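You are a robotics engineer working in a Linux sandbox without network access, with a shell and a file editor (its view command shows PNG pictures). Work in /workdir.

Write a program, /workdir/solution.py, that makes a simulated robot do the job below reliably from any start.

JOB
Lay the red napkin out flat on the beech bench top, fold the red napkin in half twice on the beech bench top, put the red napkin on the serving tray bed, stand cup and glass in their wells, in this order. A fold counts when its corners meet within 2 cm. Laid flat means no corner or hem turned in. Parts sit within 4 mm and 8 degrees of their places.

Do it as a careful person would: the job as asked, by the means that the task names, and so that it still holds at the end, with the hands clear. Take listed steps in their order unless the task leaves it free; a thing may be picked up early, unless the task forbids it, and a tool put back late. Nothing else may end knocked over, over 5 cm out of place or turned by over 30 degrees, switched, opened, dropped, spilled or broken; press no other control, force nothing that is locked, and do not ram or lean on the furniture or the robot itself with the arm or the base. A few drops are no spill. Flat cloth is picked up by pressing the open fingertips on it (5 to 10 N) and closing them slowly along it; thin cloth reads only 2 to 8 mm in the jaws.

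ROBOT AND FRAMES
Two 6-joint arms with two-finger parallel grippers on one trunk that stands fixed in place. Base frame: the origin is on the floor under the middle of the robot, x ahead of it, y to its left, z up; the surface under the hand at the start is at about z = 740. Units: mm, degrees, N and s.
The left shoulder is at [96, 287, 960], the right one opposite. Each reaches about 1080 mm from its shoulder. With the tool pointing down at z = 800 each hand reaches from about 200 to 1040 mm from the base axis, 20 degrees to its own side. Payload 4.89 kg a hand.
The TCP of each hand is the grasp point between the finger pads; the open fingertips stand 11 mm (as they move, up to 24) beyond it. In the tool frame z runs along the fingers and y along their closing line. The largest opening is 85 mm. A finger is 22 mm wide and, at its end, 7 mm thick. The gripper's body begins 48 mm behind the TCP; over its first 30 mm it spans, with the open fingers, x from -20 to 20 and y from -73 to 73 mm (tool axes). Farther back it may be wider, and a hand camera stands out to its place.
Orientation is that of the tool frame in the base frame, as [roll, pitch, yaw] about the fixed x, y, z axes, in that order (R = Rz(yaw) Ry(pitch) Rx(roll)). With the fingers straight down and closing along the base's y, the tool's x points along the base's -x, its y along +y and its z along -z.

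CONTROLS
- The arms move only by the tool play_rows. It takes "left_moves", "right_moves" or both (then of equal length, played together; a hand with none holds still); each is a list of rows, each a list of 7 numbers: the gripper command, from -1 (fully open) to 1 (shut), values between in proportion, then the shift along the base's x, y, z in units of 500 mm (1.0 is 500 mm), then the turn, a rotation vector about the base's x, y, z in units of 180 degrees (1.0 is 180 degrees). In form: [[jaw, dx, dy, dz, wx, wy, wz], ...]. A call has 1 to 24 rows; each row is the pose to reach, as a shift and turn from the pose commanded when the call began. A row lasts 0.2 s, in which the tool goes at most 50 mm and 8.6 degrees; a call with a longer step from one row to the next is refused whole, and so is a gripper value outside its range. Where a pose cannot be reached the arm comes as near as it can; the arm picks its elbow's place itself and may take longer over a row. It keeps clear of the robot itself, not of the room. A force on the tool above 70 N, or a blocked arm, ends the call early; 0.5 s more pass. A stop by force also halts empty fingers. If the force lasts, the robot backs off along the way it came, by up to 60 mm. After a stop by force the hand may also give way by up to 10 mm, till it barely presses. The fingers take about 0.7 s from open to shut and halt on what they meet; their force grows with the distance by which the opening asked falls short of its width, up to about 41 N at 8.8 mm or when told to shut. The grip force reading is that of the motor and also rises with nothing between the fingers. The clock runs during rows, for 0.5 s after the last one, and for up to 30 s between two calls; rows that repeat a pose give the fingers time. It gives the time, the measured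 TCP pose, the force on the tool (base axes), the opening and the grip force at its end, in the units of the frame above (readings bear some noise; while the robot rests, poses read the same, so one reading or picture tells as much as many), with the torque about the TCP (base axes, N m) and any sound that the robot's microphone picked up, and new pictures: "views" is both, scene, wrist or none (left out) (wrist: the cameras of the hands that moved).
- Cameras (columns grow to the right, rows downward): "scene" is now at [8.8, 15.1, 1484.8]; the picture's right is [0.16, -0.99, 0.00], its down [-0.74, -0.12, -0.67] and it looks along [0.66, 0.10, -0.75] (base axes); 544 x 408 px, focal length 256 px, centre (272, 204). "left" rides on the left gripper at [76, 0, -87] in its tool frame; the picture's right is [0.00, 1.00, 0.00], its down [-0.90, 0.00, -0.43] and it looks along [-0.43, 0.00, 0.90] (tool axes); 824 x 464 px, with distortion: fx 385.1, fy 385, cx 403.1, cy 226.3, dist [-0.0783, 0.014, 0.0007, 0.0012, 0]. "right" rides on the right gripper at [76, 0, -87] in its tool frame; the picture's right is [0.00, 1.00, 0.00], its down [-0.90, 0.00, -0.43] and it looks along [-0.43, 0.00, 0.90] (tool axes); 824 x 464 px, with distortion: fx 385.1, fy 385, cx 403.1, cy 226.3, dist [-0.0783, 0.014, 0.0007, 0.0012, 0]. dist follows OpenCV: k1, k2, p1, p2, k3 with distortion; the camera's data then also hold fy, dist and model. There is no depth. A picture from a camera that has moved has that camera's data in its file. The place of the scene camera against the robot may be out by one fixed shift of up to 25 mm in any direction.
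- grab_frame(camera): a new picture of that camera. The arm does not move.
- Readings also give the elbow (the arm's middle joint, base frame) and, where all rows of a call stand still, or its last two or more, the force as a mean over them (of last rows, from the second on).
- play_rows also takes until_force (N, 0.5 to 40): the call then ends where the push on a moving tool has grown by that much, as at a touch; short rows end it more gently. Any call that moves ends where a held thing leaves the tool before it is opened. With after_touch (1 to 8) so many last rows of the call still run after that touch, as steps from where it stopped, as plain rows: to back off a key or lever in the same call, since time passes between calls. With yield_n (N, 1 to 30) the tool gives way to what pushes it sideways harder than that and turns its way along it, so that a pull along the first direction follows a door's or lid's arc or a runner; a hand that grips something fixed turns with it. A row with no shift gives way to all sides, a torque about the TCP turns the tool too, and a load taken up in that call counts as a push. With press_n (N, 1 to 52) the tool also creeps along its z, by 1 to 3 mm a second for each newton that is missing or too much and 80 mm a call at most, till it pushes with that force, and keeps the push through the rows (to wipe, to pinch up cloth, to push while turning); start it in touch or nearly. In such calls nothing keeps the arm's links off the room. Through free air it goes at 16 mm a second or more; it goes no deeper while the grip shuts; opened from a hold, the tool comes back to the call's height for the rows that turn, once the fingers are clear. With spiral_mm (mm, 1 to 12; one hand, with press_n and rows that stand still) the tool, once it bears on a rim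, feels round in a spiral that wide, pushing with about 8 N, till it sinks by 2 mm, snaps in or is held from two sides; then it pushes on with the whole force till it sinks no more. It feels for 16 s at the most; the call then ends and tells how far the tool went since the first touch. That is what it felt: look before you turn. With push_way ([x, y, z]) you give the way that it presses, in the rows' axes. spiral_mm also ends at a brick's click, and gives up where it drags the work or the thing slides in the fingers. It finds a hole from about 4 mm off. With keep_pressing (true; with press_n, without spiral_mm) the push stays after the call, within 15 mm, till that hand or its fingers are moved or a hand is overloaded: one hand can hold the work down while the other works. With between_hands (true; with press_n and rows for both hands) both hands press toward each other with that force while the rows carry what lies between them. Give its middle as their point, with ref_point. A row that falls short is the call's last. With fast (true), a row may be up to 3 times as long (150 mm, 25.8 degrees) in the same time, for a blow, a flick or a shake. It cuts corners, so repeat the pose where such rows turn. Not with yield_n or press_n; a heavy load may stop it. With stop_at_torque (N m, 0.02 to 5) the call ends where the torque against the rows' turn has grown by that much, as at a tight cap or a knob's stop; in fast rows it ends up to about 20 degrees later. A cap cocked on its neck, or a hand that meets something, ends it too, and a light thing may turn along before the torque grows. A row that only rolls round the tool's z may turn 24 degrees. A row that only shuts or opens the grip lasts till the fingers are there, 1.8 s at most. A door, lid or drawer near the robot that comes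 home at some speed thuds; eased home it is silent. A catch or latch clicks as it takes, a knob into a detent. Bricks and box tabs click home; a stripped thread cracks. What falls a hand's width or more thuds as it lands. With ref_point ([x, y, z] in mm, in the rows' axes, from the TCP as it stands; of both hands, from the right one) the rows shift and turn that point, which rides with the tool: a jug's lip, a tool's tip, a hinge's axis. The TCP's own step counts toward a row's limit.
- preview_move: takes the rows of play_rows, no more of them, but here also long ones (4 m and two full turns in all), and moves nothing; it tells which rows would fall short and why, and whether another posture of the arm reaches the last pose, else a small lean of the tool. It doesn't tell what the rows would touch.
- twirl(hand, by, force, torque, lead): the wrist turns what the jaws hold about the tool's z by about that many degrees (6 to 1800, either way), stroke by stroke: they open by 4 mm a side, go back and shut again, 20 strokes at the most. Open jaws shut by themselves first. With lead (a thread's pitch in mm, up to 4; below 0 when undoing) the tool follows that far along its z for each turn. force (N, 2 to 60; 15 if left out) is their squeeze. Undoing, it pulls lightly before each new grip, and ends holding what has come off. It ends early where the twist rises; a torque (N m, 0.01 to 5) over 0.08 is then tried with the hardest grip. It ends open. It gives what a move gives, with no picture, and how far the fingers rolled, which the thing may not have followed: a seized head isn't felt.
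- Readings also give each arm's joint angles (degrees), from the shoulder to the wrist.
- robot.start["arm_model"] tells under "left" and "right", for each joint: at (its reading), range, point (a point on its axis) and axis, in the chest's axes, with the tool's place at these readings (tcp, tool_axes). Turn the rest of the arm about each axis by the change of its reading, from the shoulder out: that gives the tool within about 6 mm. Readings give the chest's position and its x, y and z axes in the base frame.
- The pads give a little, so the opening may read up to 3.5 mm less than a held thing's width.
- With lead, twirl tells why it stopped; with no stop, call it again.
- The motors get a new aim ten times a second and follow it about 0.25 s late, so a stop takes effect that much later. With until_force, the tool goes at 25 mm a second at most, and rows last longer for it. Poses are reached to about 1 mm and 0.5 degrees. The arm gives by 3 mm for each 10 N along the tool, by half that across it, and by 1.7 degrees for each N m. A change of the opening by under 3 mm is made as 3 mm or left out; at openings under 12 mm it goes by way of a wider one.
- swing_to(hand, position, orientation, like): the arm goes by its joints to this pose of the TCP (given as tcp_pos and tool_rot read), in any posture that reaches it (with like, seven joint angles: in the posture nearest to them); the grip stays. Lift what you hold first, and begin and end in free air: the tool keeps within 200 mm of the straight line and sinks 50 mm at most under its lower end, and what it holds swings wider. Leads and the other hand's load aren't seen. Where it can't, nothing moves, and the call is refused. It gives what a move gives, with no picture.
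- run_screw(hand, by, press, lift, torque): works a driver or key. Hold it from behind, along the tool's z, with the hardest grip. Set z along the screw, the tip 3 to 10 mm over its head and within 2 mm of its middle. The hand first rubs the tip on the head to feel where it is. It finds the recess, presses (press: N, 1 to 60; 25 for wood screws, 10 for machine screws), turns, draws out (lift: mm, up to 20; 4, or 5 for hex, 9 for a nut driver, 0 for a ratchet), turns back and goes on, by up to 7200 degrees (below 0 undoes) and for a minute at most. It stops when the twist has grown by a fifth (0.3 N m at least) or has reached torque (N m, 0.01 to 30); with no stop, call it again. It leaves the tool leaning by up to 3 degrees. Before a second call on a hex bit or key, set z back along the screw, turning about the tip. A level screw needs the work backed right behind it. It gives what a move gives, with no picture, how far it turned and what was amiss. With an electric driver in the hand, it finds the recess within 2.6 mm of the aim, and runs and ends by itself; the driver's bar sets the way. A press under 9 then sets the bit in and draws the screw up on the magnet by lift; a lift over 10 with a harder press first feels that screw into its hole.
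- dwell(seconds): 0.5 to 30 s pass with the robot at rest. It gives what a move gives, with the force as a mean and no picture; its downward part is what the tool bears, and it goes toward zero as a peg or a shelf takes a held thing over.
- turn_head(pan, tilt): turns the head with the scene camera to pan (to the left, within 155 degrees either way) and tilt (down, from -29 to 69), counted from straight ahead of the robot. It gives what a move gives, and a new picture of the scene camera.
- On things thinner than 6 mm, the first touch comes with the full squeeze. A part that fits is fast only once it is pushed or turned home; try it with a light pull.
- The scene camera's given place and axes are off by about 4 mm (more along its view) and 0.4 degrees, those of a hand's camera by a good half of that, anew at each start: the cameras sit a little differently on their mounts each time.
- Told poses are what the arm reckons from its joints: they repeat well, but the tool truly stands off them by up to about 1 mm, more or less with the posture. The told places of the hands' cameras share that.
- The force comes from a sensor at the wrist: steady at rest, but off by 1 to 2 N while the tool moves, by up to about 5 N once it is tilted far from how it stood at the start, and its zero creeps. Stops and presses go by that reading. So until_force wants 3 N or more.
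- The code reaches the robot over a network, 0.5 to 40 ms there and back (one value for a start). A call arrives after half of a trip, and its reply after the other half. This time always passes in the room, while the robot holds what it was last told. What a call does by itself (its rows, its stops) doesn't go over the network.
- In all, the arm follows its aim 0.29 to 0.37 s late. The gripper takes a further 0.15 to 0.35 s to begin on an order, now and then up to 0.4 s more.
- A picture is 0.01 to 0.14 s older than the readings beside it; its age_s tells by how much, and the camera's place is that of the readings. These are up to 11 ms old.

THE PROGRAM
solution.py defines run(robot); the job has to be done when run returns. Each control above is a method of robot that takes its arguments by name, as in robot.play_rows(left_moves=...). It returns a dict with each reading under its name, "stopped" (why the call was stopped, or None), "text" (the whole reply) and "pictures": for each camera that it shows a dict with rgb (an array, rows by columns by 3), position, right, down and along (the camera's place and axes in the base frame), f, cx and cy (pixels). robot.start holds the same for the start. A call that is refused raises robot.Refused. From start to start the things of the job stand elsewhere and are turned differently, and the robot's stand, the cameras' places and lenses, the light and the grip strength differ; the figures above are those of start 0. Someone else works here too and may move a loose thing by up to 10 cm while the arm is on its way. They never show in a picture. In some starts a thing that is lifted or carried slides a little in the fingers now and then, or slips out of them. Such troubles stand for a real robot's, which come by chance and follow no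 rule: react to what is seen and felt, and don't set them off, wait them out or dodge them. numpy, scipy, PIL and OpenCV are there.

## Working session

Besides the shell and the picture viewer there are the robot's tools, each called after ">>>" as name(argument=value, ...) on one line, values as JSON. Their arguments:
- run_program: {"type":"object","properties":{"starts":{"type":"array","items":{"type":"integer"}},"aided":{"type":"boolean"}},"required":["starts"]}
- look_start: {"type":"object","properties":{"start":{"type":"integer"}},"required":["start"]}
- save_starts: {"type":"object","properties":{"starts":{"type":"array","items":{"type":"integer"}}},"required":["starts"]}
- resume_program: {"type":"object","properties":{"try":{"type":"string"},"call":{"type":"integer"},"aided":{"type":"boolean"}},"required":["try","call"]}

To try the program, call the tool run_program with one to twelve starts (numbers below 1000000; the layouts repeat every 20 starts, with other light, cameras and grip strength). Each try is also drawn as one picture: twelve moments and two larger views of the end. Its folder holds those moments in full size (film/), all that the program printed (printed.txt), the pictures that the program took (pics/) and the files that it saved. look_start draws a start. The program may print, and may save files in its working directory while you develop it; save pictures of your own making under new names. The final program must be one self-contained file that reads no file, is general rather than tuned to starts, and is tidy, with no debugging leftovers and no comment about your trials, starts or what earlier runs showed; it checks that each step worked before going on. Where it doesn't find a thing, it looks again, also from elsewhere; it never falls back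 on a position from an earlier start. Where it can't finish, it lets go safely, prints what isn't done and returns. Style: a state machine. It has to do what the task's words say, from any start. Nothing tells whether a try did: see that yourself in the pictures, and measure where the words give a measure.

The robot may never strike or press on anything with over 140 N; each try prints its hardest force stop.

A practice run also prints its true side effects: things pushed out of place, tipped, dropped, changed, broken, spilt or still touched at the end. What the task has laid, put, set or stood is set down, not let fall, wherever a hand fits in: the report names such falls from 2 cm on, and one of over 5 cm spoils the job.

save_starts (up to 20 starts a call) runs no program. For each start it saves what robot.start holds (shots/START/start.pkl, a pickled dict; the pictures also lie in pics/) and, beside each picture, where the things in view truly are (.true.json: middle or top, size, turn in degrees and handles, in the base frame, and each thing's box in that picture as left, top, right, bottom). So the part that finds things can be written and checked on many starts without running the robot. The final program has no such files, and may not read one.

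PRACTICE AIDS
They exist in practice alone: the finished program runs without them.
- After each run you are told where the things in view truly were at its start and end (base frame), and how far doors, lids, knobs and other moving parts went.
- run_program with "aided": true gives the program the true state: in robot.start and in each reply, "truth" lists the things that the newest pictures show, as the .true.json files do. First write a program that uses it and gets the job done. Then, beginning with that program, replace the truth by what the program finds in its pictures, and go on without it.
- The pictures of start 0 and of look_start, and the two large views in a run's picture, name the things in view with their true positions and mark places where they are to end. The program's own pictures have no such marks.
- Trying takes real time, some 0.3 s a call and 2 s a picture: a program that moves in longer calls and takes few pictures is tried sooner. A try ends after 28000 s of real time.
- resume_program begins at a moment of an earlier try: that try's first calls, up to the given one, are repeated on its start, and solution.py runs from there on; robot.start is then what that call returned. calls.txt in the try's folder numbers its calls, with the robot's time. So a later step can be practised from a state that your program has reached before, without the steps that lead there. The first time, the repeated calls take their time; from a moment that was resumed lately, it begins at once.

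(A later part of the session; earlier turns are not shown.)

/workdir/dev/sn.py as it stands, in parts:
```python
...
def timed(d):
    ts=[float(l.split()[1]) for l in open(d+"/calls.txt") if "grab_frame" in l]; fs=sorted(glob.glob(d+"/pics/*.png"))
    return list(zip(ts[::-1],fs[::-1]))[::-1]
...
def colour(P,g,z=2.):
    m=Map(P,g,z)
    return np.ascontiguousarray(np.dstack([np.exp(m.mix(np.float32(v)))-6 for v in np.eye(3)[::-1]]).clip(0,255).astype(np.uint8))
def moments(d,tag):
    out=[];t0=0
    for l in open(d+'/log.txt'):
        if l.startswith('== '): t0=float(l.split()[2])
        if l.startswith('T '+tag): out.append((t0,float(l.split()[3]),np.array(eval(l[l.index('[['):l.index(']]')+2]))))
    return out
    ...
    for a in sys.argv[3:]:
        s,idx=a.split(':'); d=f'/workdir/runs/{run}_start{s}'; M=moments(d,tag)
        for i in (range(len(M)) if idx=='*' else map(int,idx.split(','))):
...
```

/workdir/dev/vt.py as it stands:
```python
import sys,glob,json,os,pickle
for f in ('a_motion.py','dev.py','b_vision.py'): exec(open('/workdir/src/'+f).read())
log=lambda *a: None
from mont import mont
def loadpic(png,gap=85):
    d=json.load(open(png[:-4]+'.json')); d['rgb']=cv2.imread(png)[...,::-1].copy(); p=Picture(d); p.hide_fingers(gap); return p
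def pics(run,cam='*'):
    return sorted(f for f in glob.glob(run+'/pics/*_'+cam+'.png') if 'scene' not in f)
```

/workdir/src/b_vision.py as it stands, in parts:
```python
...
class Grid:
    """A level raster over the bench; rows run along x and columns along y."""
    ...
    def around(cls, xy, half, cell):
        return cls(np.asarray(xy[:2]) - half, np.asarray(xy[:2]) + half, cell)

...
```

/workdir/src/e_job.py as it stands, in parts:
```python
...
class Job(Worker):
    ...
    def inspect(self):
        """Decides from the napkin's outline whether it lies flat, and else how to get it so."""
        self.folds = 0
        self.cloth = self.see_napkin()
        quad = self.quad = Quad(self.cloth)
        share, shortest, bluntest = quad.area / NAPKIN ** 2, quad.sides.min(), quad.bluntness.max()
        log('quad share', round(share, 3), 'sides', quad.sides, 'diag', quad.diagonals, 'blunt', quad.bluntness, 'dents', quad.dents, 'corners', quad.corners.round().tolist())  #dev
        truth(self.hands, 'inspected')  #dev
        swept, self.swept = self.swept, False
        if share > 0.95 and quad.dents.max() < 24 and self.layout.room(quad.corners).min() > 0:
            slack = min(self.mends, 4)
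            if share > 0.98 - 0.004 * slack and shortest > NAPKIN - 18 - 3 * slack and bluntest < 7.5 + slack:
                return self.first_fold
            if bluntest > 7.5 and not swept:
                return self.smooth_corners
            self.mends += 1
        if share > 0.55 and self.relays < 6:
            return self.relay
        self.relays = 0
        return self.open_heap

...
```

>>> run_program(starts=[2000,2002,2003,2004,2005,2006,2007,2009,2012,2013,2015,2016], aided=true)

```text
start 2000: the program ran to its end; ended at 409 s after 207 calls; force stops 0; side effects: none; picture: runs/102_start2000/film.png
truly, at the start (base frame, mm): red napkin middle [870.0, -134.0, 747.0], its own corners [[835.0, -13.0, 741.0], [916.0, -180.0, 755.0], [885.0, -89.0, 754.0], [999.0, -137.0, 749.0]], 36% lying open; beech bench top top [880.0, 300.0, 740.0], turned 90.0 degrees; serving tray bed top [738.0, 444.0, 746.0], turned -144.0 degrees; serving tray middle [763.0, 410.0, 747.0], turned -144.0 degrees; orange demitasse cup middle [549.0, -103.0, 767.0], turned -110.0 degrees; small water glass middle [605.0, -230.0, 778.0], turned -15.0 degrees; almond cookie box middle [585.0, -370.0, 759.0], turned -3.0 degrees; ground coffee pack middle [585.0, -465.0, 760.0], turned 2.0 degrees; sugar cube box middle [708.0, -420.0, 755.0], turned -87.0 degrees; shipping label middle [825.0, -425.0, 815.0], turned -90.0 degrees
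truly, at the end (base frame, mm): red napkin middle [635.0, -23.0, 742.0], its own corners [[546.0, -200.0, 752.0], [552.0, 153.0, 741.0], [553.0, 152.0, 744.0], [571.0, -200.0, 750.0]], 51% lying open; beech bench top top [880.0, 300.0, 740.0], turned 90.0 degrees; serving tray bed top [738.0, 444.0, 746.0], turned -144.0 degrees; serving tray middle [763.0, 410.0, 747.0], turned -144.0 degrees; orange demitasse cup middle [567.0, 701.0, 767.0], turned -56.0 degrees; small water glass middle [542.0, 542.0, 778.0], turned 19.0 degrees; ground coffee pack middle [585.0, -465.0, 760.0], turned 2.0 degrees; almond cookie box middle [585.0, -370.0, 759.0], turned -3.0 degrees; brown carton left bottom flap middle [568.0, -615.0, 748.0], turned to 0.0 degrees (shut 90.0, open 0.0); brown carton front bottom flap middle [564.0, -645.0, 742.0], turned to 0.0 degrees (shut 90.0, open 0.0); brown carton left wall middle [650.0, -615.0, 748.0], turned to 2.0 degrees (shut 90.0, open 0.0); sugar cube box middle [708.0, -420.0, 755.0], turned -87.0 degrees; brown carton middle [650.0, -645.0, 742.0], turned -90.0 degrees
truly, parts that move: brown carton left wall turns from 90 (shut) to 0 (open) degrees: 2 at the start, 2 to 2 on the way, 2 at the end; brown carton left bottom flap turns from 90 (shut) to 0 (open) degrees: 0 at the start, 0 to 0 on the way, 0 at the end; brown carton left top flap turns from 90 (shut) to 0 (open) degrees: 0 at the start, 0 to 0 on the way, 0 at the end; brown carton front bottom flap turns from 90 (shut) to 0 (open) degrees: 0 at the start, 0 to 0 on the way, 0 at the end; brown carton front top flap turns from 90 (shut) to 0 (open) degrees: 0 at the start, 0 to 0 on the way, 0 at the end
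clear_workplace: the glass has moved
clear_workplace: the glass is not where it was
check_first_fold: the corners do not meet
Not done: fold the napkin twice; put the napkin on the tray; stand the cup in its well; stand the glass in its well

start 2002: the program ran to its end; ended at 351 s after 189 calls; force stops 0; side effects: none; picture: runs/102_start2002/film.png
truly, at the start (base frame, mm): red napkin middle [814.0, -119.0, 747.0], its own corners [[817.0, 12.0, 741.0], [846.0, -202.0, 758.0], [851.0, -59.0, 759.0], [936.0, -163.0, 749.0]], 36% lying open; beech bench top top [830.0, 300.0, 740.0], turned 90.0 degrees; serving tray bed top [612.0, 644.0, 746.0], turned -169.0 degrees; serving tray middle [621.0, 603.0, 747.0], turned -169.0 degrees; orange demitasse cup middle [564.0, -126.0, 767.0], turned -101.0 degrees; small water glass middle [570.0, -237.0, 778.0], turned -16.0 degrees; almond cookie box middle [535.0, -370.0, 759.0], turned -3.0 degrees
truly, at the end (base frame, mm): red napkin middle [606.0, 642.0, 752.0], its own corners [[695.0, 724.0, 752.0], [687.0, 723.0, 750.0], [686.0, 726.0, 750.0], [666.0, 745.0, 747.0]], 25% lying open; beech bench top top [830.0, 300.0, 740.0], turned 90.0 degrees; serving tray bed top [612.0, 644.0, 746.0], turned -169.0 degrees; serving tray middle [621.0, 603.0, 747.0], turned -169.0 degrees; orange demitasse cup middle [852.0, 522.0, 767.0], turned -73.0 degrees; small water glass middle [855.0, 362.0, 778.0], turned 8.0 degrees; ground coffee pack middle [535.0, -465.0, 760.0], turned 2.0 degrees; almond cookie box middle [535.0, -370.0, 759.0], turned -3.0 degrees; brown carton left bottom flap middle [518.0, -615.0, 748.0], turned to 0.0 degrees (shut 90.0, open 0.0); brown carton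 front bottom flap middle [514.0, -645.0, 742.0], turned to 0.0 degrees (shut 90.0, open 0.0); brown carton left wall middle [600.0, -615.0, 748.0], turned to 2.0 degrees (shut 90.0, open 0.0); sugar cube box middle [658.0, -420.0, 755.0], turned -87.0 degrees; brown carton middle [600.0, -645.0, 742.0], turned -90.0 degrees; shipping label middle [775.0, -425.0, 815.0], turned -90.0 degrees; brown carton left top flap middle [682.0, -615.0, 748.0], turned to 0.0 degrees (shut 90.0, open 0.0)
truly, parts that move: brown carton left wall turns from 90 (shut) to 0 (open) degrees: 2 at the start, 2 to 2 on the way, 2 at the end; brown carton left bottom flap turns from 90 (shut) to 0 (open) degrees: 0 at the start, 0 to 0 on the way, 0 at the end; brown carton left top flap turns from 90 (shut) to 0 (open) degrees: 0 at the start, 0 to 0 on the way, 0 at the end; brown carton front bottom flap turns from 90 (shut) to 0 (open) degrees: 0 at the start, 0 to 0 on the way, 0 at the end; brown carton front top flap turns from 90 (shut) to 0 (open) degrees: 0 at the start, 0 to 0 on the way, 0 at the end
Not done: stand the cup in its well; stand the glass in its well

start 2003: the program ran to its end; ended at 363 s after 203 calls; force stops 0; side effects: none; picture: runs/102_start2003/film.png
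truly, at the start (base frame, mm): red napkin middle [781.0, -219.0, 747.0], its own corners [[744.0, -96.0, 741.0], [825.0, -270.0, 756.0], [796.0, -175.0, 753.0], [909.0, -223.0, 749.0]], 36% lying open; beech bench top top [780.0, 250.0, 740.0], turned 90.0 degrees; serving tray bed top [683.0, 289.0, 746.0], turned 36.0 degrees; serving tray middle [659.0, 323.0, 747.0], turned 36.0 degrees; orange demitasse cup middle [471.0, -141.0, 767.0], turned -118.0 degrees; small water glass middle [535.0, -236.0, 778.0], turned -12.0 degrees; almond cookie box middle [485.0, -420.0, 759.0], turned -3.0 degrees; shipping label middle [725.0, -475.0, 815.0], turned -90.0 degrees; sugar cube box middle [608.0, -470.0, 755.0], turned -87.0 degrees
truly, at the end (base frame, mm): red napkin middle [682.0, 284.0, 752.0], its own corners [[695.0, 408.0, 747.0], [686.0, 402.0, 750.0], [710.0, 408.0, 747.0], [657.0, 205.0, 771.0]], 26% lying open; beech bench top top [780.0, 250.0, 740.0], turned 90.0 degrees; serving tray bed top [683.0, 289.0, 746.0], turned 36.0 degrees; serving tray middle [659.0, 323.0, 747.0], turned 36.0 degrees; orange demitasse cup middle [442.0, 470.0, 767.0], turned -74.0 degrees; small water glass middle [592.0, 581.0, 778.0], turned 39.0 degrees; ground coffee pack middle [485.0, -515.0, 760.0], turned 2.0 degrees; almond cookie box middle [485.0, -420.0, 759.0], turned -3.0 degrees; sugar cube box middle [608.0, -470.0, 755.0], turned -87.0 degrees; brown carton left bottom flap middle [468.0, -665.0, 748.0], turned to 0.0 degrees (shut 90.0, open 0.0); shipping label middle [725.0, -475.0, 815.0], turned -90.0 degrees; brown carton left wall middle [550.0, -665.0, 748.0], turned to 2.0 degrees (shut 90.0, open 0.0); brown carton front bottom flap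 middle [464.0, -695.0, 742.0], turned to 0.0 degrees (shut 90.0, open 0.0); brown carton middle [550.0, -695.0, 742.0], turned -90.0 degrees; brown carton left top flap middle [632.0, -665.0, 748.0], turned to 0.0 degrees (shut 90.0, open 0.0); label feeder middle [755.0, -475.0, 777.0], turned -90.0 degrees
truly, parts that move: brown carton left wall turns from 90 (shut) to 0 (open) degrees: 2 at the start, 2 to 2 on the way, 2 at the end; brown carton left bottom flap turns from 90 (shut) to 0 (open) degrees: 0 at the start, 0 to 0 on the way, 0 at the end; brown carton left top flap turns from 90 (shut) to 0 (open) degrees: 0 at the start, 0 to 0 on the way, 0 at the end; brown carton front bottom flap turns from 90 (shut) to 0 (open) degrees: 0 at the start, 0 to 0 on the way, 0 at the end; brown carton front top flap turns from 90 (shut) to 0 (open) degrees: 0 at the start, 0 to 0 on the way, 0 at the end
survey: the cup was not found
Not done: stand the cup in its well; stand the glass in its well

start 2004: the program ran to its end; ended at 413 s after 220 calls; force stops 0; side effects: none; picture: runs/102_start2004/film.png
truly, at the start (base frame, mm): red napkin middle [834.0, -132.0, 747.0], its own corners [[769.0, -12.0, 741.0], [893.0, -176.0, 755.0], [840.0, -86.0, 752.0], [960.0, -114.0, 749.0]], 36% lying open; beech bench top top [830.0, 300.0, 740.0], turned 90.0 degrees; serving tray bed top [685.0, 521.0, 746.0], turned 163.0 degrees; serving tray middle [673.0, 481.0, 747.0], turned 163.0 degrees; orange demitasse cup middle [550.0, -47.0, 767.0], turned 2.0 degrees; small water glass middle [626.0, -195.0, 778.0], turned 71.0 degrees; almond cookie box middle [535.0, -370.0, 759.0], turned -3.0 degrees
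truly, at the end (base frame, mm): red napkin middle [668.0, -1.0, 745.0], its own corners [[718.0, 106.0, 743.0], [710.0, 106.0, 742.0], [695.0, 123.0, 741.0], [690.0, 111.0, 747.0]], 28% lying open; beech bench top top [830.0, 300.0, 740.0], turned 90.0 degrees; serving tray bed top [685.0, 521.0, 746.0], turned 163.0 degrees; serving tray middle [673.0, 481.0, 747.0], turned 163.0 degrees; orange demitasse cup middle [489.0, 685.0, 767.0], turned 56.0 degrees; small water glass middle [855.0, 390.0, 778.0], turned 90.0 degrees; ground coffee pack middle [535.0, -465.0, 760.0], turned 2.0 degrees; almond cookie box middle [535.0, -370.0, 759.0], turned -3.0 degrees; brown carton left bottom flap middle [518.0, -615.0, 748.0], turned to 0.0 degrees (shut 90.0, open 0.0); brown carton front bottom flap middle [514.0, -645.0, 742.0], turned to 0.0 degrees (shut 90.0, open 0.0); brown carton left wall middle [600.0, -615.0, 748.0], turned to 2.0 degrees (shut 90.0, open 0.0); sugar cube box middle [658.0, -420.0, 755.0], turned -87.0 degrees; brown carton middle [600.0, -645.0, 742.0], turned -90.0 degrees; shipping label middle [775.0, -425.0, 815.0], turned -90.0 degrees; brown carton left top flap middle [682.0, -615.0, 748.0], turned to 0.0 degrees (shut 90.0, open 0.0)
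truly, parts that move: brown carton left wall turns from 90 (shut) to 0 (open) degrees: 2 at the start, 2 to 2 on the way, 2 at the end; brown carton left top flap turns from 90 (shut) to 0 (open) degrees: 0 at the start, 0 to 0 on the way, 0 at the end; brown carton left bottom flap turns from 90 (shut) to 0 (open) degrees: 0 at the start, 0 to 0 on the way, 0 at the end; brown carton front top flap turns from 90 (shut) to 0 (open) degrees: 0 at the start, 0 to 0 on the way, 0 at the end; brown carton front bottom flap turns from 90 (shut) to 0 (open) degrees: 0 at the start, 0 to 0 on the way, 0 at the end
check_second_fold: the napkin's outline was not seen all round
Not done: put the napkin on the tray; stand the cup in its well; stand the glass in its well

start 2005: the program ran to its end; ended at 413 s after 216 calls; force stops 0; side effects: none; picture: runs/102_start2005/film.png
truly, at the start (base frame, mm): red napkin middle [772.0, -211.0, 748.0], its own corners [[718.0, -84.0, 741.0], [820.0, -265.0, 754.0], [783.0, -164.0, 754.0], [899.0, -204.0, 749.0]], 36% lying open; beech bench top top [780.0, 250.0, 740.0], turned 90.0 degrees; serving tray bed top [693.0, 411.0, 746.0], turned 174.0 degrees; serving tray middle [689.0, 369.0, 747.0], turned 174.0 degrees; orange demitasse cup middle [476.0, -78.0, 767.0], turned -5.0 degrees; small water glass middle [536.0, -266.0, 778.0], turned 125.0 degrees; almond cookie box middle [485.0, -420.0, 759.0], turned -3.0 degrees
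truly, at the end (base frame, mm): red napkin middle [693.0, 414.0, 751.0], its own corners [[592.0, 343.0, 752.0], [595.0, 363.0, 747.0], [604.0, 335.0, 747.0], [607.0, 343.0, 747.0]], 25% lying open; beech bench top top [780.0, 250.0, 740.0], turned 90.0 degrees; serving tray bed top [693.0, 411.0, 746.0], turned 174.0 degrees; serving tray middle [689.0, 369.0, 747.0], turned 174.0 degrees; orange demitasse cup middle [438.0, 458.0, 767.0], turned 34.0 degrees; small water glass middle [446.0, 615.0, 778.0], turned -169.0 degrees; ground coffee pack middle [485.0, -515.0, 760.0], turned 2.0 degrees; almond cookie box middle [485.0, -420.0, 759.0], turned -3.0 degrees; sugar cube box middle [608.0, -470.0, 755.0], turned -87.0 degrees; brown carton left bottom flap middle [468.0, -665.0, 748.0], turned to 0.0 degrees (shut 90.0, open 0.0); shipping label middle [725.0, -475.0, 815.0], turned -90.0 degrees; brown carton left wall middle [550.0, -665.0, 748.0], turned to 2.0 degrees (shut 90.0, open 0.0); brown carton front bottom flap middle [464.0, -695.0, 742.0], turned to 0.0 degrees (shut 90.0, open 0.0); brown carton middle [550.0, -695.0, 742.0], turned -90.0 degrees; brown carton left top flap middle [632.0, -665.0, 748.0], turned to 0.0 degrees (shut 90.0, open 0.0); label feeder middle [755.0, -475.0, 777.0], turned -90.0 degrees
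truly, parts that move: brown carton left wall turns from 90 (shut) to 0 (open) degrees: 2 at the start, 2 to 2 on the way, 2 at the end; brown carton left bottom flap turns from 90 (shut) to 0 (open) degrees: 0 at the start, 0 to 0 on the way, 0 at the end; brown carton left top flap turns from 90 (shut) to 0 (open) degrees: 0 at the start, 0 to 0 on the way, 0 at the end; brown carton front bottom flap turns from 90 (shut) to 0 (open) degrees: 0 at the start, 0 to 0 on the way, 0 at the end
Not done: put the napkin on the tray; stand the cup in its well; stand the glass in its well

start 2006: the program ran to its end; ended at 408 s after 212 calls; force stops 0; side effects: none; picture: runs/102_start2006/film.png
truly, at the start (base frame, mm): red napkin middle [762.0, -305.0, 748.0], its own corners [[691.0, -173.0, 741.0], [813.0, -366.0, 756.0], [773.0, -257.0, 753.0], [891.0, -295.0, 749.0]], 37% lying open; beech bench top top [780.0, 150.0, 740.0], turned 90.0 degrees; serving tray bed top [743.0, 348.0, 746.0], turned 81.0 degrees; serving tray middle [701.0, 354.0, 747.0], turned 81.0 degrees; orange demitasse cup middle [489.0, -224.0, 767.0], turned -25.0 degrees; small water glass middle [580.0, -335.0, 778.0], turned -83.0 degrees; shipping label middle [725.0, -575.0, 815.0], turned -90.0 degrees; label feeder middle [755.0, -575.0, 777.0], turned -90.0 degrees; sugar cube box middle [608.0, -570.0, 755.0], turned -87.0 degrees; almond cookie box middle [485.0, -520.0, 759.0], turned -3.0 degrees; ground coffee pack middle [485.0, -615.0, 760.0], turned 2.0 degrees
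truly, at the end (base frame, mm): red napkin middle [717.0, -3.0, 743.0], its own corners [[672.0, 184.0, 741.0], [621.0, 173.0, 742.0], [625.0, -183.0, 741.0], [677.0, -171.0, 741.0]], 53% lying open; beech bench top top [780.0, 150.0, 740.0], turned 90.0 degrees; serving tray bed top [743.0, 348.0, 746.0], turned 81.0 degrees; serving tray middle [701.0, 354.0, 747.0], turned 81.0 degrees; orange demitasse cup middle [466.0, 479.0, 767.0], turned 26.0 degrees; small water glass middle [446.0, 334.0, 778.0], turned -53.0 degrees; almond cookie box middle [485.0, -520.0, 759.0], turned -3.0 degrees; ground coffee pack middle [485.0, -615.0, 760.0], turned 2.0 degrees; sugar cube box middle [608.0, -570.0, 755.0], turned -87.0 degrees; shipping label middle [725.0, -575.0, 815.0], turned -90.0 degrees; brown carton left bottom flap middle [468.0, -765.0, 748.0], turned to 0.0 degrees (shut 90.0, open 0.0)
truly, parts that move: brown carton left top flap turns from 90 (shut) to 0 (open) degrees: 0 at the start, 0 to 0 on the way, 0 at the end; brown carton front top flap turns from 90 (shut) to 0 (open) degrees: 0 at the start, 0 to 0 on the way, 0 at the end; brown carton left bottom flap turns from 90 (shut) to 0 (open) degrees: 0 at the start, 0 to 0 on the way, 0 at the end
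check_first_fold: the corners do not meet
Not done: fold the napkin twice; put the napkin on the tray; stand the cup in its well; stand the glass in its well

start 2007: the program ran to its end; ended at 407 s after 223 calls; force stops 0; side effects: none; picture: runs/102_start2007/film.png
truly, at the start (base frame, mm): red napkin middle [707.0, -158.0, 747.0], its own corners [[662.0, -32.0, 741.0], [749.0, -212.0, 755.0], [719.0, -112.0, 753.0], [834.0, -154.0, 749.0]], 36% lying open; beech bench top top [730.0, 300.0, 740.0], turned 90.0 degrees; serving tray bed top [534.0, 625.0, 746.0], turned -159.0 degrees; serving tray middle [549.0, 585.0, 747.0], turned -159.0 degrees; orange demitasse cup middle [480.0, -55.0, 767.0], turned 96.0 degrees; small water glass middle [496.0, -167.0, 778.0], turned -69.0 degrees; almond cookie box middle [435.0, -370.0, 759.0], turned -3.0 degrees; shipping label middle [675.0, -425.0, 815.0], turned -90.0 degrees
truly, at the end (base frame, mm): red napkin middle [566.0, 8.0, 745.0], its own corners [[612.0, 111.0, 741.0], [611.0, 112.0, 741.0], [605.0, 127.0, 746.0], [606.0, 113.0, 743.0]], 27% lying open; beech bench top top [730.0, 300.0, 740.0], turned 90.0 degrees; serving tray bed top [534.0, 625.0, 746.0], turned -159.0 degrees; serving tray middle [549.0, 585.0, 747.0], turned -159.0 degrees; orange demitasse cup middle [852.0, 531.0, 767.0], turned 111.0 degrees; small water glass middle [845.0, 395.0, 778.0], turned -51.0 degrees; ground coffee pack middle [435.0, -465.0, 760.0], turned 2.0 degrees; almond cookie box middle [435.0, -370.0, 759.0], turned -3.0 degrees; sugar cube box middle [558.0, -420.0, 755.0], turned -87.0 degrees; brown carton left bottom flap middle [418.0, -615.0, 748.0], turned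 to 0.0 degrees (shut 90.0, open 0.0); shipping label middle [675.0, -425.0, 815.0], turned -90.0 degrees; brown carton left wall middle [500.0, -615.0, 748.0], turned to 2.0 degrees (shut 90.0, open 0.0); brown carton front bottom flap middle [414.0, -645.0, 742.0], turned to 0.0 degrees (shut 90.0, open 0.0); brown carton middle [500.0, -645.0, 742.0], turned -90.0 degrees; brown carton left top flap middle [582.0, -615.0, 748.0], turned to 0.0 degrees (shut 90.0, open 0.0); brown carton front top flap middle [586.0, -645.0, 742.0], turned to 0.0 degrees (shut 90.0, open 0.0)
truly, parts that move: brown carton left wall turns from 90 (shut) to 0 (open) degrees: 2 at the start, 2 to 2 on the way, 2 at the end; brown carton left top flap turns from 90 (shut) to 0 (open) degrees: 0 at the start, 0 to 0 on the way, 0 at the end; brown carton left bottom flap turns from 90 (shut) to 0 (open) degrees: 0 at the start, 0 to 0 on the way, 0 at the end; brown carton front bottom flap turns from 90 (shut) to 0 (open) degrees: 0 at the start, 0 to 0 on the way, 0 at the end; brown carton front top flap turns from 90 (shut) to 0 (open) degrees: 0 at the start, 0 to 0 on the way, 0 at the end
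clear_workplace: the glass has moved
clear_workplace: the glass is not where it was
check_second_fold: the napkin's outline was not seen all round
Not done: put the napkin on the tray; stand the cup in its well; stand the glass in its well

start 2009: the program ran to its end; ended at 343 s after 190 calls; force stops 0; side effects: none; picture: runs/102_start2009/film.png
truly, at the start (base frame, mm): red napkin middle [718.0, -240.0, 748.0], its own corners [[676.0, -117.0, 741.0], [771.0, -291.0, 758.0], [730.0, -193.0, 755.0], [845.0, -234.0, 749.0]], 36% lying open; beech bench top top [730.0, 200.0, 740.0], turned 90.0 degrees; serving tray bed top [629.0, 534.0, 746.0], turned 112.0 degrees; serving tray middle [590.0, 518.0, 747.0], turned 112.0 degrees; orange demitasse cup middle [486.0, -177.0, 767.0], turned 161.0 degrees; small water glass middle [481.0, -285.0, 778.0], turned 95.0 degrees
truly, at the end (base frame, mm): red napkin middle [624.0, 531.0, 751.0], its own corners [[667.0, 640.0, 750.0], [666.0, 639.0, 750.0], [666.0, 656.0, 747.0], [561.0, 522.0, 761.0]], 27% lying open; beech bench top top [730.0, 200.0, 740.0], turned 90.0 degrees; serving tray bed top [629.0, 534.0, 746.0], turned 112.0 degrees; serving tray middle [590.0, 518.0, 747.0], turned 112.0 degrees; orange demitasse cup middle [855.0, 417.0, 767.0], turned -170.0 degrees; small water glass middle [844.0, 265.0, 778.0], turned 114.0 degrees; almond cookie box middle [435.0, -470.0, 759.0], turned -3.0 degrees; ground coffee pack middle [435.0, -565.0, 760.0], turned 2.0 degrees; sugar cube box middle [558.0, -520.0, 755.0], turned -87.0 degrees; shipping label middle [675.0, -525.0, 815.0], turned -90.0 degrees; brown carton left bottom flap middle [418.0, -715.0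, 748.0], turned to 0.0 degrees (shut 90.0, open 0.0); label feeder middle [705.0, -525.0, 777.0], turned -90.0 degrees; brown carton left wall middle [500.0, -715.0, 748.0], turned to 2.0 degrees (shut 90.0, open 0.0); brown carton front bottom flap middle [414.0, -745.0, 742.0], turned to 0.0 degrees (shut 90.0, open 0.0); brown carton left top flap middle [582.0, -715.0, 748.0], turned to 0.0 degrees (shut 90.0, open 0.0); brown carton middle [500.0, -745.0, 742.0], turned -90.0 degrees
truly, parts that move: brown carton left wall turns from 90 (shut) to 0 (open) degrees: 2 at the start, 2 to 2 on the way, 2 at the end; brown carton left bottom flap turns from 90 (shut) to 0 (open) degrees: 0 at the start, 0 to 0 on the way, 0 at the end; brown carton left top flap turns from 90 (shut) to 0 (open) degrees: 0 at the start, 0 to 0 on the way, 0 at the end; brown carton front bottom flap turns from 90 (shut) to 0 (open) degrees: 0 at the start, 0 to 0 on the way, 0 at the end
Not done: stand the cup in its well; stand the glass in its well

start 2012: the program ran to its end; ended at 433 s after 228 calls; force stops 0; side effects: none; picture: runs/102_start2012/film.png
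truly, at the start (base frame, mm): red napkin middle [791.0, -323.0, 747.0], its own corners [[804.0, -185.0, 741.0], [813.0, -414.0, 749.0], [820.0, -289.0, 759.0], [904.0, -374.0, 748.0]], 37% lying open; beech bench top top [780.0, 100.0, 740.0], turned 90.0 degrees; serving tray bed top [772.0, 308.0, 746.0], turned 133.0 degrees; serving tray middle [741.0, 279.0, 747.0], turned 133.0 degrees; orange demitasse cup middle [469.0, -269.0, 767.0], turned 66.0 degrees; small water glass middle [538.0, -422.0, 778.0], turned 32.0 degrees; almond cookie box middle [485.0, -570.0, 759.0], turned -3.0 degrees; shipping label middle [725.0, -625.0, 815.0], turned -90.0 degrees; sugar cube box middle [608.0, -620.0, 755.0], turned -87.0 degrees
truly, at the end (base frame, mm): red napkin middle [775.0, 312.0, 753.0], its own corners [[769.0, 430.0, 749.0], [779.0, 414.0, 751.0], [768.0, 424.0, 751.0], [768.0, 425.0, 751.0]], 24% lying open; beech bench top top [780.0, 100.0, 740.0], turned 90.0 degrees; serving tray bed top [772.0, 308.0, 746.0], turned 133.0 degrees; serving tray middle [741.0, 279.0, 747.0], turned 133.0 degrees; orange demitasse cup middle [448.0, 339.0, 767.0], turned 98.0 degrees; small water glass middle [596.0, 409.0, 778.0], turned 71.0 degrees; almond cookie box middle [485.0, -570.0, 759.0], turned -3.0 degrees; ground coffee pack middle [485.0, -665.0, 760.0], turned 2.0 degrees; sugar cube box middle [608.0, -620.0, 755.0], turned -87.0 degrees; shipping label middle [725.0, -625.0, 815.0], turned -90.0 degrees
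truly, parts that move: brown carton left wall turns from 90 (shut) to 0 (open) degrees: 2 at the start, 2 to 2 on the way, 2 at the end; brown carton left bottom flap turns from 90 (shut) to 0 (open) degrees: 0 at the start, 0 to 0 on the way, 0 at the end; brown carton left top flap turns from 90 (shut) to 0 (open) degrees: 0 at the start, 0 to 0 on the way, 0 at the end; brown carton front bottom flap turns from 90 (shut) to 0 (open) degrees: 0 at the start, 0 to 0 on the way, 0 at the end
Not done: put the napkin on the tray; stand the cup in its well; stand the glass in its well

start 2013: the program ran to its end; ended at 336 s after 184 calls; force stops 0; side effects: none; picture: runs/102_start2013/film.png
truly, at the start (base frame, mm): red napkin middle [713.0, -251.0, 748.0], its own corners [[695.0, -115.0, 741.0], [762.0, -319.0, 756.0], [733.0, -209.0, 753.0], [838.0, -274.0, 749.0]], 36% lying open; beech bench top top [730.0, 200.0, 740.0], turned 90.0 degrees; serving tray bed top [643.0, 407.0, 746.0], turned 144.0 degrees; serving tray middle [619.0, 373.0, 747.0], turned 144.0 degrees; orange demitasse cup middle [429.0, -138.0, 767.0], turned -122.0 degrees; small water glass middle [453.0, -289.0, 778.0], turned 69.0 degrees
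truly, at the end (base frame, mm): red napkin middle [645.0, 406.0, 751.0], its own corners [[652.0, 283.0, 756.0], [661.0, 283.0, 748.0], [673.0, 290.0, 747.0], [666.0, 294.0, 747.0]], 26% lying open; beech bench top top [730.0, 200.0, 740.0], turned 90.0 degrees; serving tray bed top [643.0, 407.0, 746.0], turned 144.0 degrees; serving tray middle [619.0, 373.0, 747.0], turned 144.0 degrees; orange demitasse cup middle [389.0, 567.0, 767.0], turned -57.0 degrees; small water glass middle [843.0, 349.0, 778.0], turned 100.0 degrees; almond cookie box middle [435.0, -470.0, 759.0], turned -3.0 degrees; ground coffee pack middle [435.0, -565.0, 760.0], turned 2.0 degrees; sugar cube box middle [558.0, -520.0, 755.0], turned -87.0 degrees; shipping label middle [675.0, -525.0, 815.0], turned -90.0 degrees; brown carton left bottom flap middle [418.0, -715.0, 748.0], turned to 0.0 degrees (shut 90.0, open 0.0); label feeder middle [705.0, -525.0, 777.0], turned -90.0 degrees; brown carton left wall middle [500.0, -715.0, 748.0], turned to 2.0 degrees (shut 90.0, open 0.0); brown carton front bottom flap middle [414.0, -745.0, 742.0], turned to 0.0 degrees (shut 90.0, open 0.0); brown carton left top flap middle [582.0, -715.0, 748.0], turned to 0.0 degrees (shut 90.0, open 0.0); brown carton middle [500.0, -745.0, 742.0], turned -90.0 degrees
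truly, parts that move: brown carton left bottom flap turns from 90 (shut) to 0 (open) degrees: 0 at the start, 0 to 0 on the way, 0 at the end; brown carton left wall turns from 90 (shut) to 0 (open) degrees: 2 at the start, 2 to 2 on the way, 2 at the end; brown carton left top flap turns from 90 (shut) to 0 (open) degrees: 0 at the start, 0 to 0 on the way, 0 at the end; brown carton front bottom flap turns from 90 (shut) to 0 (open) degrees: 0 at the start, 0 to 0 on the way, 0 at the end
Not done: stand the cup in its well; stand the glass in its well

start 2015: the program ran to its end; ended at 423 s after 203 calls; force stops 0; side effects: none; picture: runs/102_start2015/film.png
truly, at the start (base frame, mm): red napkin middle [725.0, -241.0, 747.0], its own corners [[712.0, -112.0, 741.0], [769.0, -323.0, 750.0], [748.0, -198.0, 753.0], [849.0, -269.0, 749.0]], 36% lying open; beech bench top top [730.0, 200.0, 740.0], turned 90.0 degrees; serving tray bed top [582.0, 340.0, 746.0], turned -117.0 degrees; serving tray middle [619.0, 321.0, 747.0], turned -117.0 degrees; orange demitasse cup middle [498.0, -223.0, 767.0], turned 155.0 degrees; small water glass middle [484.0, -314.0, 778.0], turned 81.0 degrees; almond cookie box middle [435.0, -470.0, 759.0], turned -3.0 degrees; shipping label middle [675.0, -525.0, 815.0], turned -90.0 degrees; sugar cube box middle [558.0, -520.0, 755.0], turned -87.0 degrees; label feeder middle [705.0, -525.0, 777.0], turned -90.0 degrees
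truly, at the end (base frame, mm): red napkin middle [486.0, -18.0, 742.0], its own corners [[406.0, 173.0, 741.0], [403.0, 158.0, 741.0], [401.0, -199.0, 741.0], [403.0, -186.0, 752.0]], 53% lying open; beech bench top top [730.0, 200.0, 740.0], turned 90.0 degrees; serving tray bed top [582.0, 340.0, 746.0], turned -117.0 degrees; serving tray middle [619.0, 321.0, 747.0], turned -117.0 degrees; orange demitasse cup middle [854.0, 478.0, 767.0], turned -170.0 degrees; small water glass middle [694.0, 536.0, 778.0], turned 130.0 degrees; almond cookie box middle [435.0, -470.0, 759.0], turned -3.0 degrees; ground coffee pack middle [435.0, -565.0, 760.0], turned 2.0 degrees; sugar cube box middle [558.0, -520.0, 755.0], turned -87.0 degrees; shipping label middle [675.0, -525.0, 815.0], turned -90.0 degrees; brown carton left bottom flap middle [418.0, -715.0, 748.0], turned to 0.0 degrees (shut 90.0, open 0.0); label feeder middle [705.0, -525.0, 777.0], turned -90.0 degrees; brown carton left wall middle [500.0, -715.0, 748.0], turned to 2.0 degrees (shut 90.0, open 0.0); brown carton front bottom flap middle [414.0, -745.0, 742.0], turned to 0.0 degrees (shut 90.0, open 0.0); brown carton left top flap middle [582.0, -715.0, 748.0], turned to 0.0 degrees (shut 90.0, open 0.0); brown carton middle [500.0, -745.0, 742.0], turned -90.0 degrees
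truly, parts that move: brown carton left wall turns from 90 (shut) to 0 (open) degrees: 2 at the start, 2 to 2 on the way, 2 at the end; brown carton left bottom flap turns from 90 (shut) to 0 (open) degrees: 0 at the start, 0 to 0 on the way, 0 at the end; brown carton left top flap turns from 90 (shut) to 0 (open) degrees: 0 at the start, 0 to 0 on the way, 0 at the end; brown carton front bottom flap turns from 90 (shut) to 0 (open) degrees: 0 at the start, 0 to 0 on the way, 0 at the end
check_first_fold: the corners do not meet
Not done: fold the napkin twice; put the napkin on the tray; stand the cup in its well; stand the glass in its well

start 2016: the program ran to its end; ended at 408 s after 217 calls; force stops 0; side effects: none; picture: runs/102_start2016/film.png
truly, at the start (base frame, mm): red napkin middle [840.0, -196.0, 748.0], its own corners [[816.0, -68.0, 741.0], [881.0, -241.0, 753.0], [856.0, -153.0, 754.0], [968.0, -208.0, 749.0]], 36% lying open; beech bench top top [830.0, 250.0, 740.0], turned 90.0 degrees; serving tray bed top [727.0, 410.0, 746.0], turned 126.0 degrees; serving tray middle [693.0, 386.0, 747.0], turned 126.0 degrees; orange demitasse cup middle [600.0, -145.0, 767.0], turned -139.0 degrees; small water glass middle [557.0, -263.0, 778.0], turned 22.0 degrees; shipping label middle [775.0, -475.0, 815.0], turned -90.0 degrees; sugar cube box middle [658.0, -470.0, 755.0], turned -87.0 degrees; almond cookie box middle [535.0, -420.0, 759.0], turned -3.0 degrees; label feeder middle [805.0, -475.0, 777.0], turned -90.0 degrees; ground coffee pack middle [535.0, -515.0, 760.0], turned 2.0 degrees
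truly, at the end (base frame, mm): red napkin middle [664.0, 7.0, 744.0], its own corners [[710.0, 114.0, 741.0], [702.0, 110.0, 742.0], [692.0, 122.0, 741.0], [701.0, 111.0, 755.0]], 27% lying open; beech bench top top [830.0, 250.0, 740.0], turned 90.0 degrees; serving tray bed top [727.0, 410.0, 746.0], turned 126.0 degrees; serving tray middle [693.0, 386.0, 747.0], turned 126.0 degrees; orange demitasse cup middle [494.0, 591.0, 767.0], turned -89.0 degrees; small water glass middle [643.0, 614.0, 778.0], turned 79.0 degrees; ground coffee pack middle [535.0, -515.0, 760.0], turned 2.0 degrees; almond cookie box middle [535.0, -420.0, 759.0], turned -3.0 degrees; brown carton left bottom flap middle [518.0, -665.0, 748.0], turned to 0.0 degrees (shut 90.0, open 0.0); sugar cube box middle [658.0, -470.0, 755.0], turned -87.0 degrees; brown carton front bottom flap middle [514.0, -695.0, 742.0], turned to 0.0 degrees (shut 90.0, open 0.0); brown carton left wall middle [600.0, -665.0, 748.0], turned to 2.0 degrees (shut 90.0, open 0.0); shipping label middle [775.0, -475.0, 815.0], turned -90.0 degrees; brown carton middle [600.0, -695.0, 742.0], turned -90.0 degrees
truly, parts that move: brown carton left wall turns from 90 (shut) to 0 (open) degrees: 2 at the start, 2 to 2 on the way, 2 at the end; brown carton left bottom flap turns from 90 (shut) to 0 (open) degrees: 0 at the start, 0 to 0 on the way, 0 at the end; brown carton left top flap turns from 90 (shut) to 0 (open) degrees: 0 at the start, 0 to 0 on the way, 0 at the end; brown carton front bottom flap turns from 90 (shut) to 0 (open) degrees: 0 at the start, 0 to 0 on the way, 0 at the end
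check_second_fold: the napkin's outline was not seen all round
Not done: put the napkin on the tray; stand the cup in its well; stand the glass in its well
```

```bash
cd /workdir/dev; python3 fb.py 102; python3 sm.py 102
```

```text
--- 2000 {'flat': 6, 'face': 'right', 'lead': 1, 'tin': 24, 'top': 64, 'll': 50}
   ! the glass has moved
   ! the glass is not where it was
  flat t 368.2 sides [329. 343. 353. 335.] diag 25 z [ 1. 25.  1.  8.] F1 top-bottom [[25, 0, -2], [1, -1, 3]]
--- 2002 {'flat': 6, 'pin': 0}
  flat t 211.7 sides [351. 347. 351. 336.] diag 16 z [3. 1. 5. 1.] F1 top-bottom [[-2, 15, 0], [-2, 11, 3]]
   down      z  2 ( 11, -1,  3) (-16,  3, 31) (-20,  5, 29) max 41 xy 31
   FOLD2     z  2 ( 11, -3,  0) (-20,-21,  1) ( -4, -8,  0) max 35 xy 35
   towgrip   z 20 (  9, -6, -7) (  2, -4,-19) (  1, -3, -4) max 20 xy 10
   released  z 32 (  7, -3,-19) ( -2,-11,-19) (  1, -4,  0) max 22 xy 13
   SERVED    z 10 (  8,  2,  2) (-13,-28, -3) (  0, -3,  0) max 36 xy 36
--- 2003 {'flat': 6}
   ! the cup was not found
  flat t 208.6 sides [350. 348. 354. 337.] diag 13 z [1. 4. 1. 1.] F1 top-bottom [[-2, 11, 1], [-1, 9, 0]]
   down      z  3 (  9, -2,  0) (-156,125, 24) ( -5, -2, 34) max 209 xy 208
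   freed     z  2 (  9, -1, -1) (-156,126, 25) (  6,-12,  1) max 214 xy 213
   FOLD2     z  2 (  9, -1, -1) (-156,126, 25) (  6,-12,  1) max 214 xy 213
   towgrip   z 24 (  9,-11,-14) (-139,121,  5) ( 17,-10, 12) max 204 xy 204
   released  z 30 (  5,-10,-16) (-140,135,  2) ( 18, -5, 14) max 211 xy 211
   SERVED    z 10 ( 11,  0, -3) (-136,145, 21) ( 23,  9, -3) max 211 xy 210
--- 2004 {'flat': 6, 'tin': 22, 'top': 60}
  flat t 301.6 sides [353. 348. 354. 343.] diag 11 z [1. 4. 1. 1.] F1 top-bottom [[15, 9, 3], [3, 6, 3]]
   down      z  2 (  7,  3,  1) (-12,  1, 23) (-12,-10, 35) max 41 xy 23
   freed     z  2 (  7,  4,  1) (-14,-14,  5) ( -5,-22, -1) max 29 xy 29
   ! the napkin's outline was not seen all round
--- 2005 {'flat': 6, 'face': 'right', 'lead': 1, 'tin': 32, 'top': 76}
  flat t 271.0 sides [354. 347. 351. 341.] diag 15 z [13.  2.  2.  1.] F1 top-bottom [[8, 9, 2], [-2, 7, -1]]
   down      z  1 (-10,  6,  1) (-11,  5, 32) (-28,  4, 38) max 48 xy 29
   freed     z  1 (-10,  7,  0) (-12,-11, 17) (-32,-13, 16) max 38 xy 34
   FOLD2     z  1 (-10,  7,  0) ( -9,-13, 13) (-28,-14, 13) max 34 xy 31
   towgrip   z  1 (-10,  7,  0) ( -5,-14,  3) (-24,-15,  0) max 28 xy 28
   released  z  7 ( -9,  2,  0) ( -7,-14,  4) (-27,-11,  0) max 29 xy 29
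--- 2006 {'flat': 6, 'face': 'right', 'lead': 1, 'tin': 32, 'top': 76, 'pin': 0}
  flat t 216.2 sides [355. 348. 354. 346.] diag 18 z [1. 1. 1. 1.] F1 top-bottom [[0, -13, 0], [3, -16, 2]]
--- 2007 {'flat': 6, 'pin': 0, 'tin': 22, 'top': 60}
   ! the glass has moved
   ! the glass is not where it was
  flat t 288.0 sides [351. 350. 353. 337.] diag 8 z [5. 3. 1. 1.] F1 top-bottom [[14, 5, 2], [0, 0, -1]]
   down      z  2 (  0,  0, -1) (-13, 11, 27) (-17,  0, 39) max 43 xy 17
   ! the napkin's outline was not seen all round
   FOLD2     z  1 (  0,  1,  0) ( -4, -3,  2) (  3,-16,  5) max 18 xy 17
--- 2009 {'flat': 6, 'tin': 22, 'top': 60, 'll': 46}
  flat t 195.6 sides [349. 349. 353. 340.] diag 24 z [10.  5.  1.  1.] F1 top-bottom [[-1, 15, 1], [2, 12, 4]]
   down      z  4 ( 13,  1,  5) (-134, 53,  8) (  6, -0, 29) max 156 xy 156
   freed     z  2 ( 13,  0,  5) (-149, 54,  9) (  6,-16,  2) max 170 xy 170
   FOLD2     z  2 ( 12, -0,  4) (-149, 54,  9) (  5,-17,  2) max 170 xy 170
   towgrip   z  3 ( 13,-11, 12) (-138, 47, 10) ( 14,-14, -3) max 164 xy 164
   released  z 12 (  5, -4, 10) (-145, 56, 10) ( 10,-14,  1) max 170 xy 170
   SERVED    z 10 (  1, -0,  0) (-144, 62, 11) (  7,-15, -3) max 171 xy 170
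--- 2012 {'flat': 6, 'tin': 45, 'top': 85}
  flat t 285.8 sides [355. 353. 352. 341.] diag 21 z [1. 1. 1. 1.] F1 top-bottom [[-16, 18, 4], [-1, 16, 3]]
   down      z  2 ( 17,  0,  4) ( -8,  8, 31) ( -7,  5, 33) max 38 xy 26
   freed     z  2 ( 16, -0,  4) ( -6, -2, 21) ( -4, -5, 20) max 27 xy 21
   FOLD2     z  2 ( 16, -0,  3) ( -3, -5, 11) ( -4, -8,  4) max 22 xy 22
   towgrip   z 15 ( 14, -9,-11) (  3, -8, 13) (  7, -6,  2) max 27 xy 17
   released  z 22 (  9,-16,-12) (  2,-12, 17) (  1, -8, 10) max 30 xy 19
--- 2013 {'flat': 6, 'face': 'right', 'lead': 1, 'tin': 32, 'top': 76}
  flat t 196.0 sides [349. 344. 352. 340.] diag 15 z [1. 7. 1. 1.] F1 top-bottom [[-1, 12, 1], [2, 8, 2]]
   down      z  1 (-11,  1,  0) (-18,  1, 36) (-43, -1, 37) max 56 xy 43
   freed     z  1 (-10,  2,  0) (-11,-15, 26) ( -8,-16,  8) max 32 xy 18
   FOLD2     z  1 (-10,  2,  0) ( -8,-18, 16) ( -6,-17,  0) max 25 xy 20
   towgrip   z  1 (-10,  1,  0) (-11,-19,  9) ( -6,-15,  0) max 24 xy 22
   released  z  7 ( -7, -0,  0) (-14,-17,  8) ( -6,-12,  1) max 23 xy 22
   SERVED    z  7 ( -8,  0,  0) (-15,-16,  9) ( -7,-12,  1) max 24 xy 22
--- 2015 {'flat': 6, 'face': 'right', 'lead': 1, 'tin': 32, 'top': 76, 'll': 50}
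  flat t 260.5 sides [357. 355. 349. 337.] diag 20 z [4. 2. 1. 1.] F1 top-bottom [[-32, 26, 8], [3, 26, -3]]
  flat t 390.7 sides [335. 354. 345. 356.] diag 25 z [ 1. 12. 16.  9.] --- 2016 {'flat': 6}
  flat t 280.8 sides [348. 348. 356. 344.] diag 15 z [7. 4. 1. 1.] F1 top-bottom [[-2, 9, 0], [-1, 9, 4]]
   down      z  4 (  9, -1,  4) ( -6, 13, 21) (-10, -2, 38) max 39 xy 20
   freed     z  2 (  9,  0, -1) ( -1, -0, 14) ( -4,-16, -1) max 22 xy 21
   ! the napkin's outline was not seen all round
   FOLD2     z  2 (  9,  0, -1) ( -0, -1, 13) ( -3,-15, -1) max 20 xy 20
2000 T401.9: !hasmoved !itwas [0.36] HEAP [0.37] HEAP (2.8/2.0) [0.71] RE (3.2/2.4) [0.82] RE (2.0/2.0) [0.98 s342 b18 d20 x14] SW [0.99 s348 b9 d17 x3] RE (2.0/2.0) [1.00 s336 b13 d10 x18] SW [1.01 s342 b4 d12 x13] F1 (2.0/2.0) <1 3.3 25.1>
2002 T346.3: [0.37] HEAP [0.36] HEAP (3.2/3.2) [0.79] RE (2.0/2.0) [0.99 s339 b2 d12 x11] F1 (2.4/2.4) <1 11.6 15.1> <1 11.6 13.5> TC (2.4) F2 (2.4/6.8) <2 8.6 11.3 35.> TOW (4.0) <D 3.2 8.3 36.2> [-6.7 -4.4] along/left [ 7.3 -3.2] turn -4.1 beyond -16 V
2003 T358.2: !notfound [0.36] HEAP [0.37] HEAP (2.9/1.9) [0.82] RE (1.9/1.9) [0.99 s339 b3 d14 x2] F1 (1.9/2.4) <1 9.1 11.2> <1 8.6 10.3> TC (1.6) F2 (1.6/1.9) <2 8.7 11.5 213.9> TOW (3.5) <D 11.2 15. 211.2> [-0.8 0.4] along/left [-0.3 -0.8] turn 3.0 beyond -18 V
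2004 T405.7: [0.36] HEAP [0.36] HEAP (6.0/7.6) [0.77] RE (1.9/2.4) [0.97 s343 b10 d15 x16] SW [0.97 s347 b9 d16 x20] RE (8.8/1.9) [0.99 s349 b12 d25 x23] RE (2.4/2.4) [0.98 s345 b6 d14 x10] F1 (2.4/2.4) <1 7.3 17.7> <1 7.6 18.> TC (1.9) F2 (1.9/1.9) !allround
2005 T406.3: [0.36] HEAP (2.0/7.2) [0.78] RE (2.0/1.7) [0.98 s339 b7 d19 x24] RE (2.0/2.0) [0.98 s339 b5 d42 x27] RE (2.3/2.0) [0.98 s338 b4 d14 x14] F1 (2.0/2.0) <1 7.3 12.2> <1 11.9 28.8> TC (2.0) F2 (2.3/2.0) <2 12.1 18.8 33.6> TOW (4.1)
2006 T400.4: [0.37] HEAP (1.8/6.6) [0.85 s279 b4 d12 x12] RE (2.1/2.4) [1.00 s351 b7 d17 x19] F1 (2.1/2.1) <1 13. 16.4> <1 13. 23.9> <1 13. 21.7> <1 13. 21.7> <1 13. 22.2> <1 13. 23.2> [0.49] HEAP (3.1/2.8) [0.51] HEAP (10.5/10.1)
2007 T401.9: !hasmoved !itwas [0.36] HEAP (2.4/2.4) [0.82] RE (2.0/2.8) [0.98 s337 b5 d14 x7] RE (2.0/2.4) [0.96 s326 b6 d21 x26] RE (2.0/1.6) [0.98 s342 b5 d17 x6] F1 (2.4/2.0) <1 1. 15.> <1 1. 13.6> TC (2.0) F2 (2.0/2.0) !allround <2 1.4 5.5 18.2> TOW
2009 T338.8: [0.37] HEAP (4.5/2.5) [0.84] RE (2.5/2.5) [0.99 s344 b5 d18 x22] F1 (2.8/2.5) <1 12.8 15.1> <1 11.5 12.4> TC (1.7) F2 (1.7/2.5) <2 12.3 17.6 169.9> TOW (3.1) <D 1.4 16.3 170.8> [-3.9 -0. ] along/left [ 1.5 -3.6] turn 4.3 beyond -11 V
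2012 T425.9: [0.37] HEAP [0.37] HEAP (2.4/9.2) [0.85] RE (2.4/2.9) [0.99 s344 b9 d17 x22] SW [0.99 s344 b8 d18 x22] RE (1.5/2.4) [1.00 s338 b7 d20 x30] F1 (2.4/2.0) <1 16.3 24.4> <1 17.5 22.7> TC (2.0) F2 (2.0/2.9) <2 7.7 9.8 21.6> TOW (4.4)
2013 T330.6: [0.37] HEAP (2.9/1.9) [0.84] RE (2.6/1.9) [1.00 s348 b6 d12 x12] F1 (2.9/1.9) <1 8.5 12.1> <1 12.1 16.> TC (1.9) F2 (2.9/1.9) <2 10.6 16.2 25.4> TOW (3.2) <D 8.1 12. 23.9> [ 1.7 -0.6] along/left [-0.9 -1.6] turn 0.2 beyond -13 V
2015 T416.2: [0.37] HEAP (2.9/3.1) [0.79] RE (2.4/2.4) [0.98 s345 b16 d17 x22] SW [0.98 s340 b12 d19 x16] RE (4.1/1.9) [1.00 s337 b7 d15 x18] F1 (2.4/2.4) <1 26.3 42.> [0.54] HEAP (3.1/1.9) [0.52] HEAP (11.3/2.4) [0.55] HEAP (2.4/1.9) [1.03 s348 b6 d17 x15] F1 (2.4/2.4)
2016 T402.7: [0.36] HEAP [0.36] HEAP (2.9/6.5) [0.81] RE (2.5/2.5) [0.98 s336 b4 d15 x15] RE (2.5/2.2) [0.97 s339 b4 d17 x8] RE (2.2/2.2) [0.98 s337 b2 d13 x10] F1 (2.2/2.2) <1 9.2 9.9> <1 9. 10.8> TC (2.2) F2 (2.2/2.9) !allround <2 9. 13.1 19.9> TOW
```

```bash
cd /workdir/dev; cat > fl.py <<'E'
# fl.py run start... : the last inspected shape before the first F1, and the strip after it
from sn import *
run=sys.argv[1]; ims=[]; px=int(os.environ.get('PX',400))
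for s in sys.argv[2:]:
    d=f'/workdir/runs/{run}_start{s}'; F=moments(d,'FOLD1')[0]; I=[m for m in moments(d,'inspected') if m[1]<F[0]][-1]
    for (t0,t1,oc),half in ((I,215),(F,215)):
        P=[loadpic(f) for t,f in timed(d) if t0<t<=t1+0.05 and 'scene' not in f]
        c=(oc[:,:2].min(0)+oc[:,:2].max(0))/2+((85,0) if oc is F[2] else 0); g=Grid.around(c,half,2*half/px); im=colour(P,g)
        im=np.ascontiguousarray(im[::-1,::-1][:px,:px])
        for k,q in enumerate(oc):
            u=tuple((px-1-(q[:2]-g.low)/g.cell)[::-1].astype(int).tolist()); cv2.circle(im,u,2,(255,0,0),-1); cv2.putText(im,str(k),(u[0]+4,u[1]+12*(k%2)),0,0.4,(255,0,0),1)
        cv2.putText(im,s,(px//2-20,15),0,0.55,(0,255,0),2); ims.append(im if oc is I[2] else im[px//4-10:3*px//4+25])
n=int(os.environ.get('COLS',4)); ims=[np.vstack(ims[i:i+2]) for i in range(0,len(ims),2)]
while len(ims)%n: ims.append(ims[0]*0)
cv2.imwrite('m.png',np.vstack([np.hstack(ims[i:i+n]) for i in range(0,len(ims),n)]))
E
python3 fl.py 102 2000 2004 2007 2012 2015 2005 2002 2016
```

```text
(no output)
```

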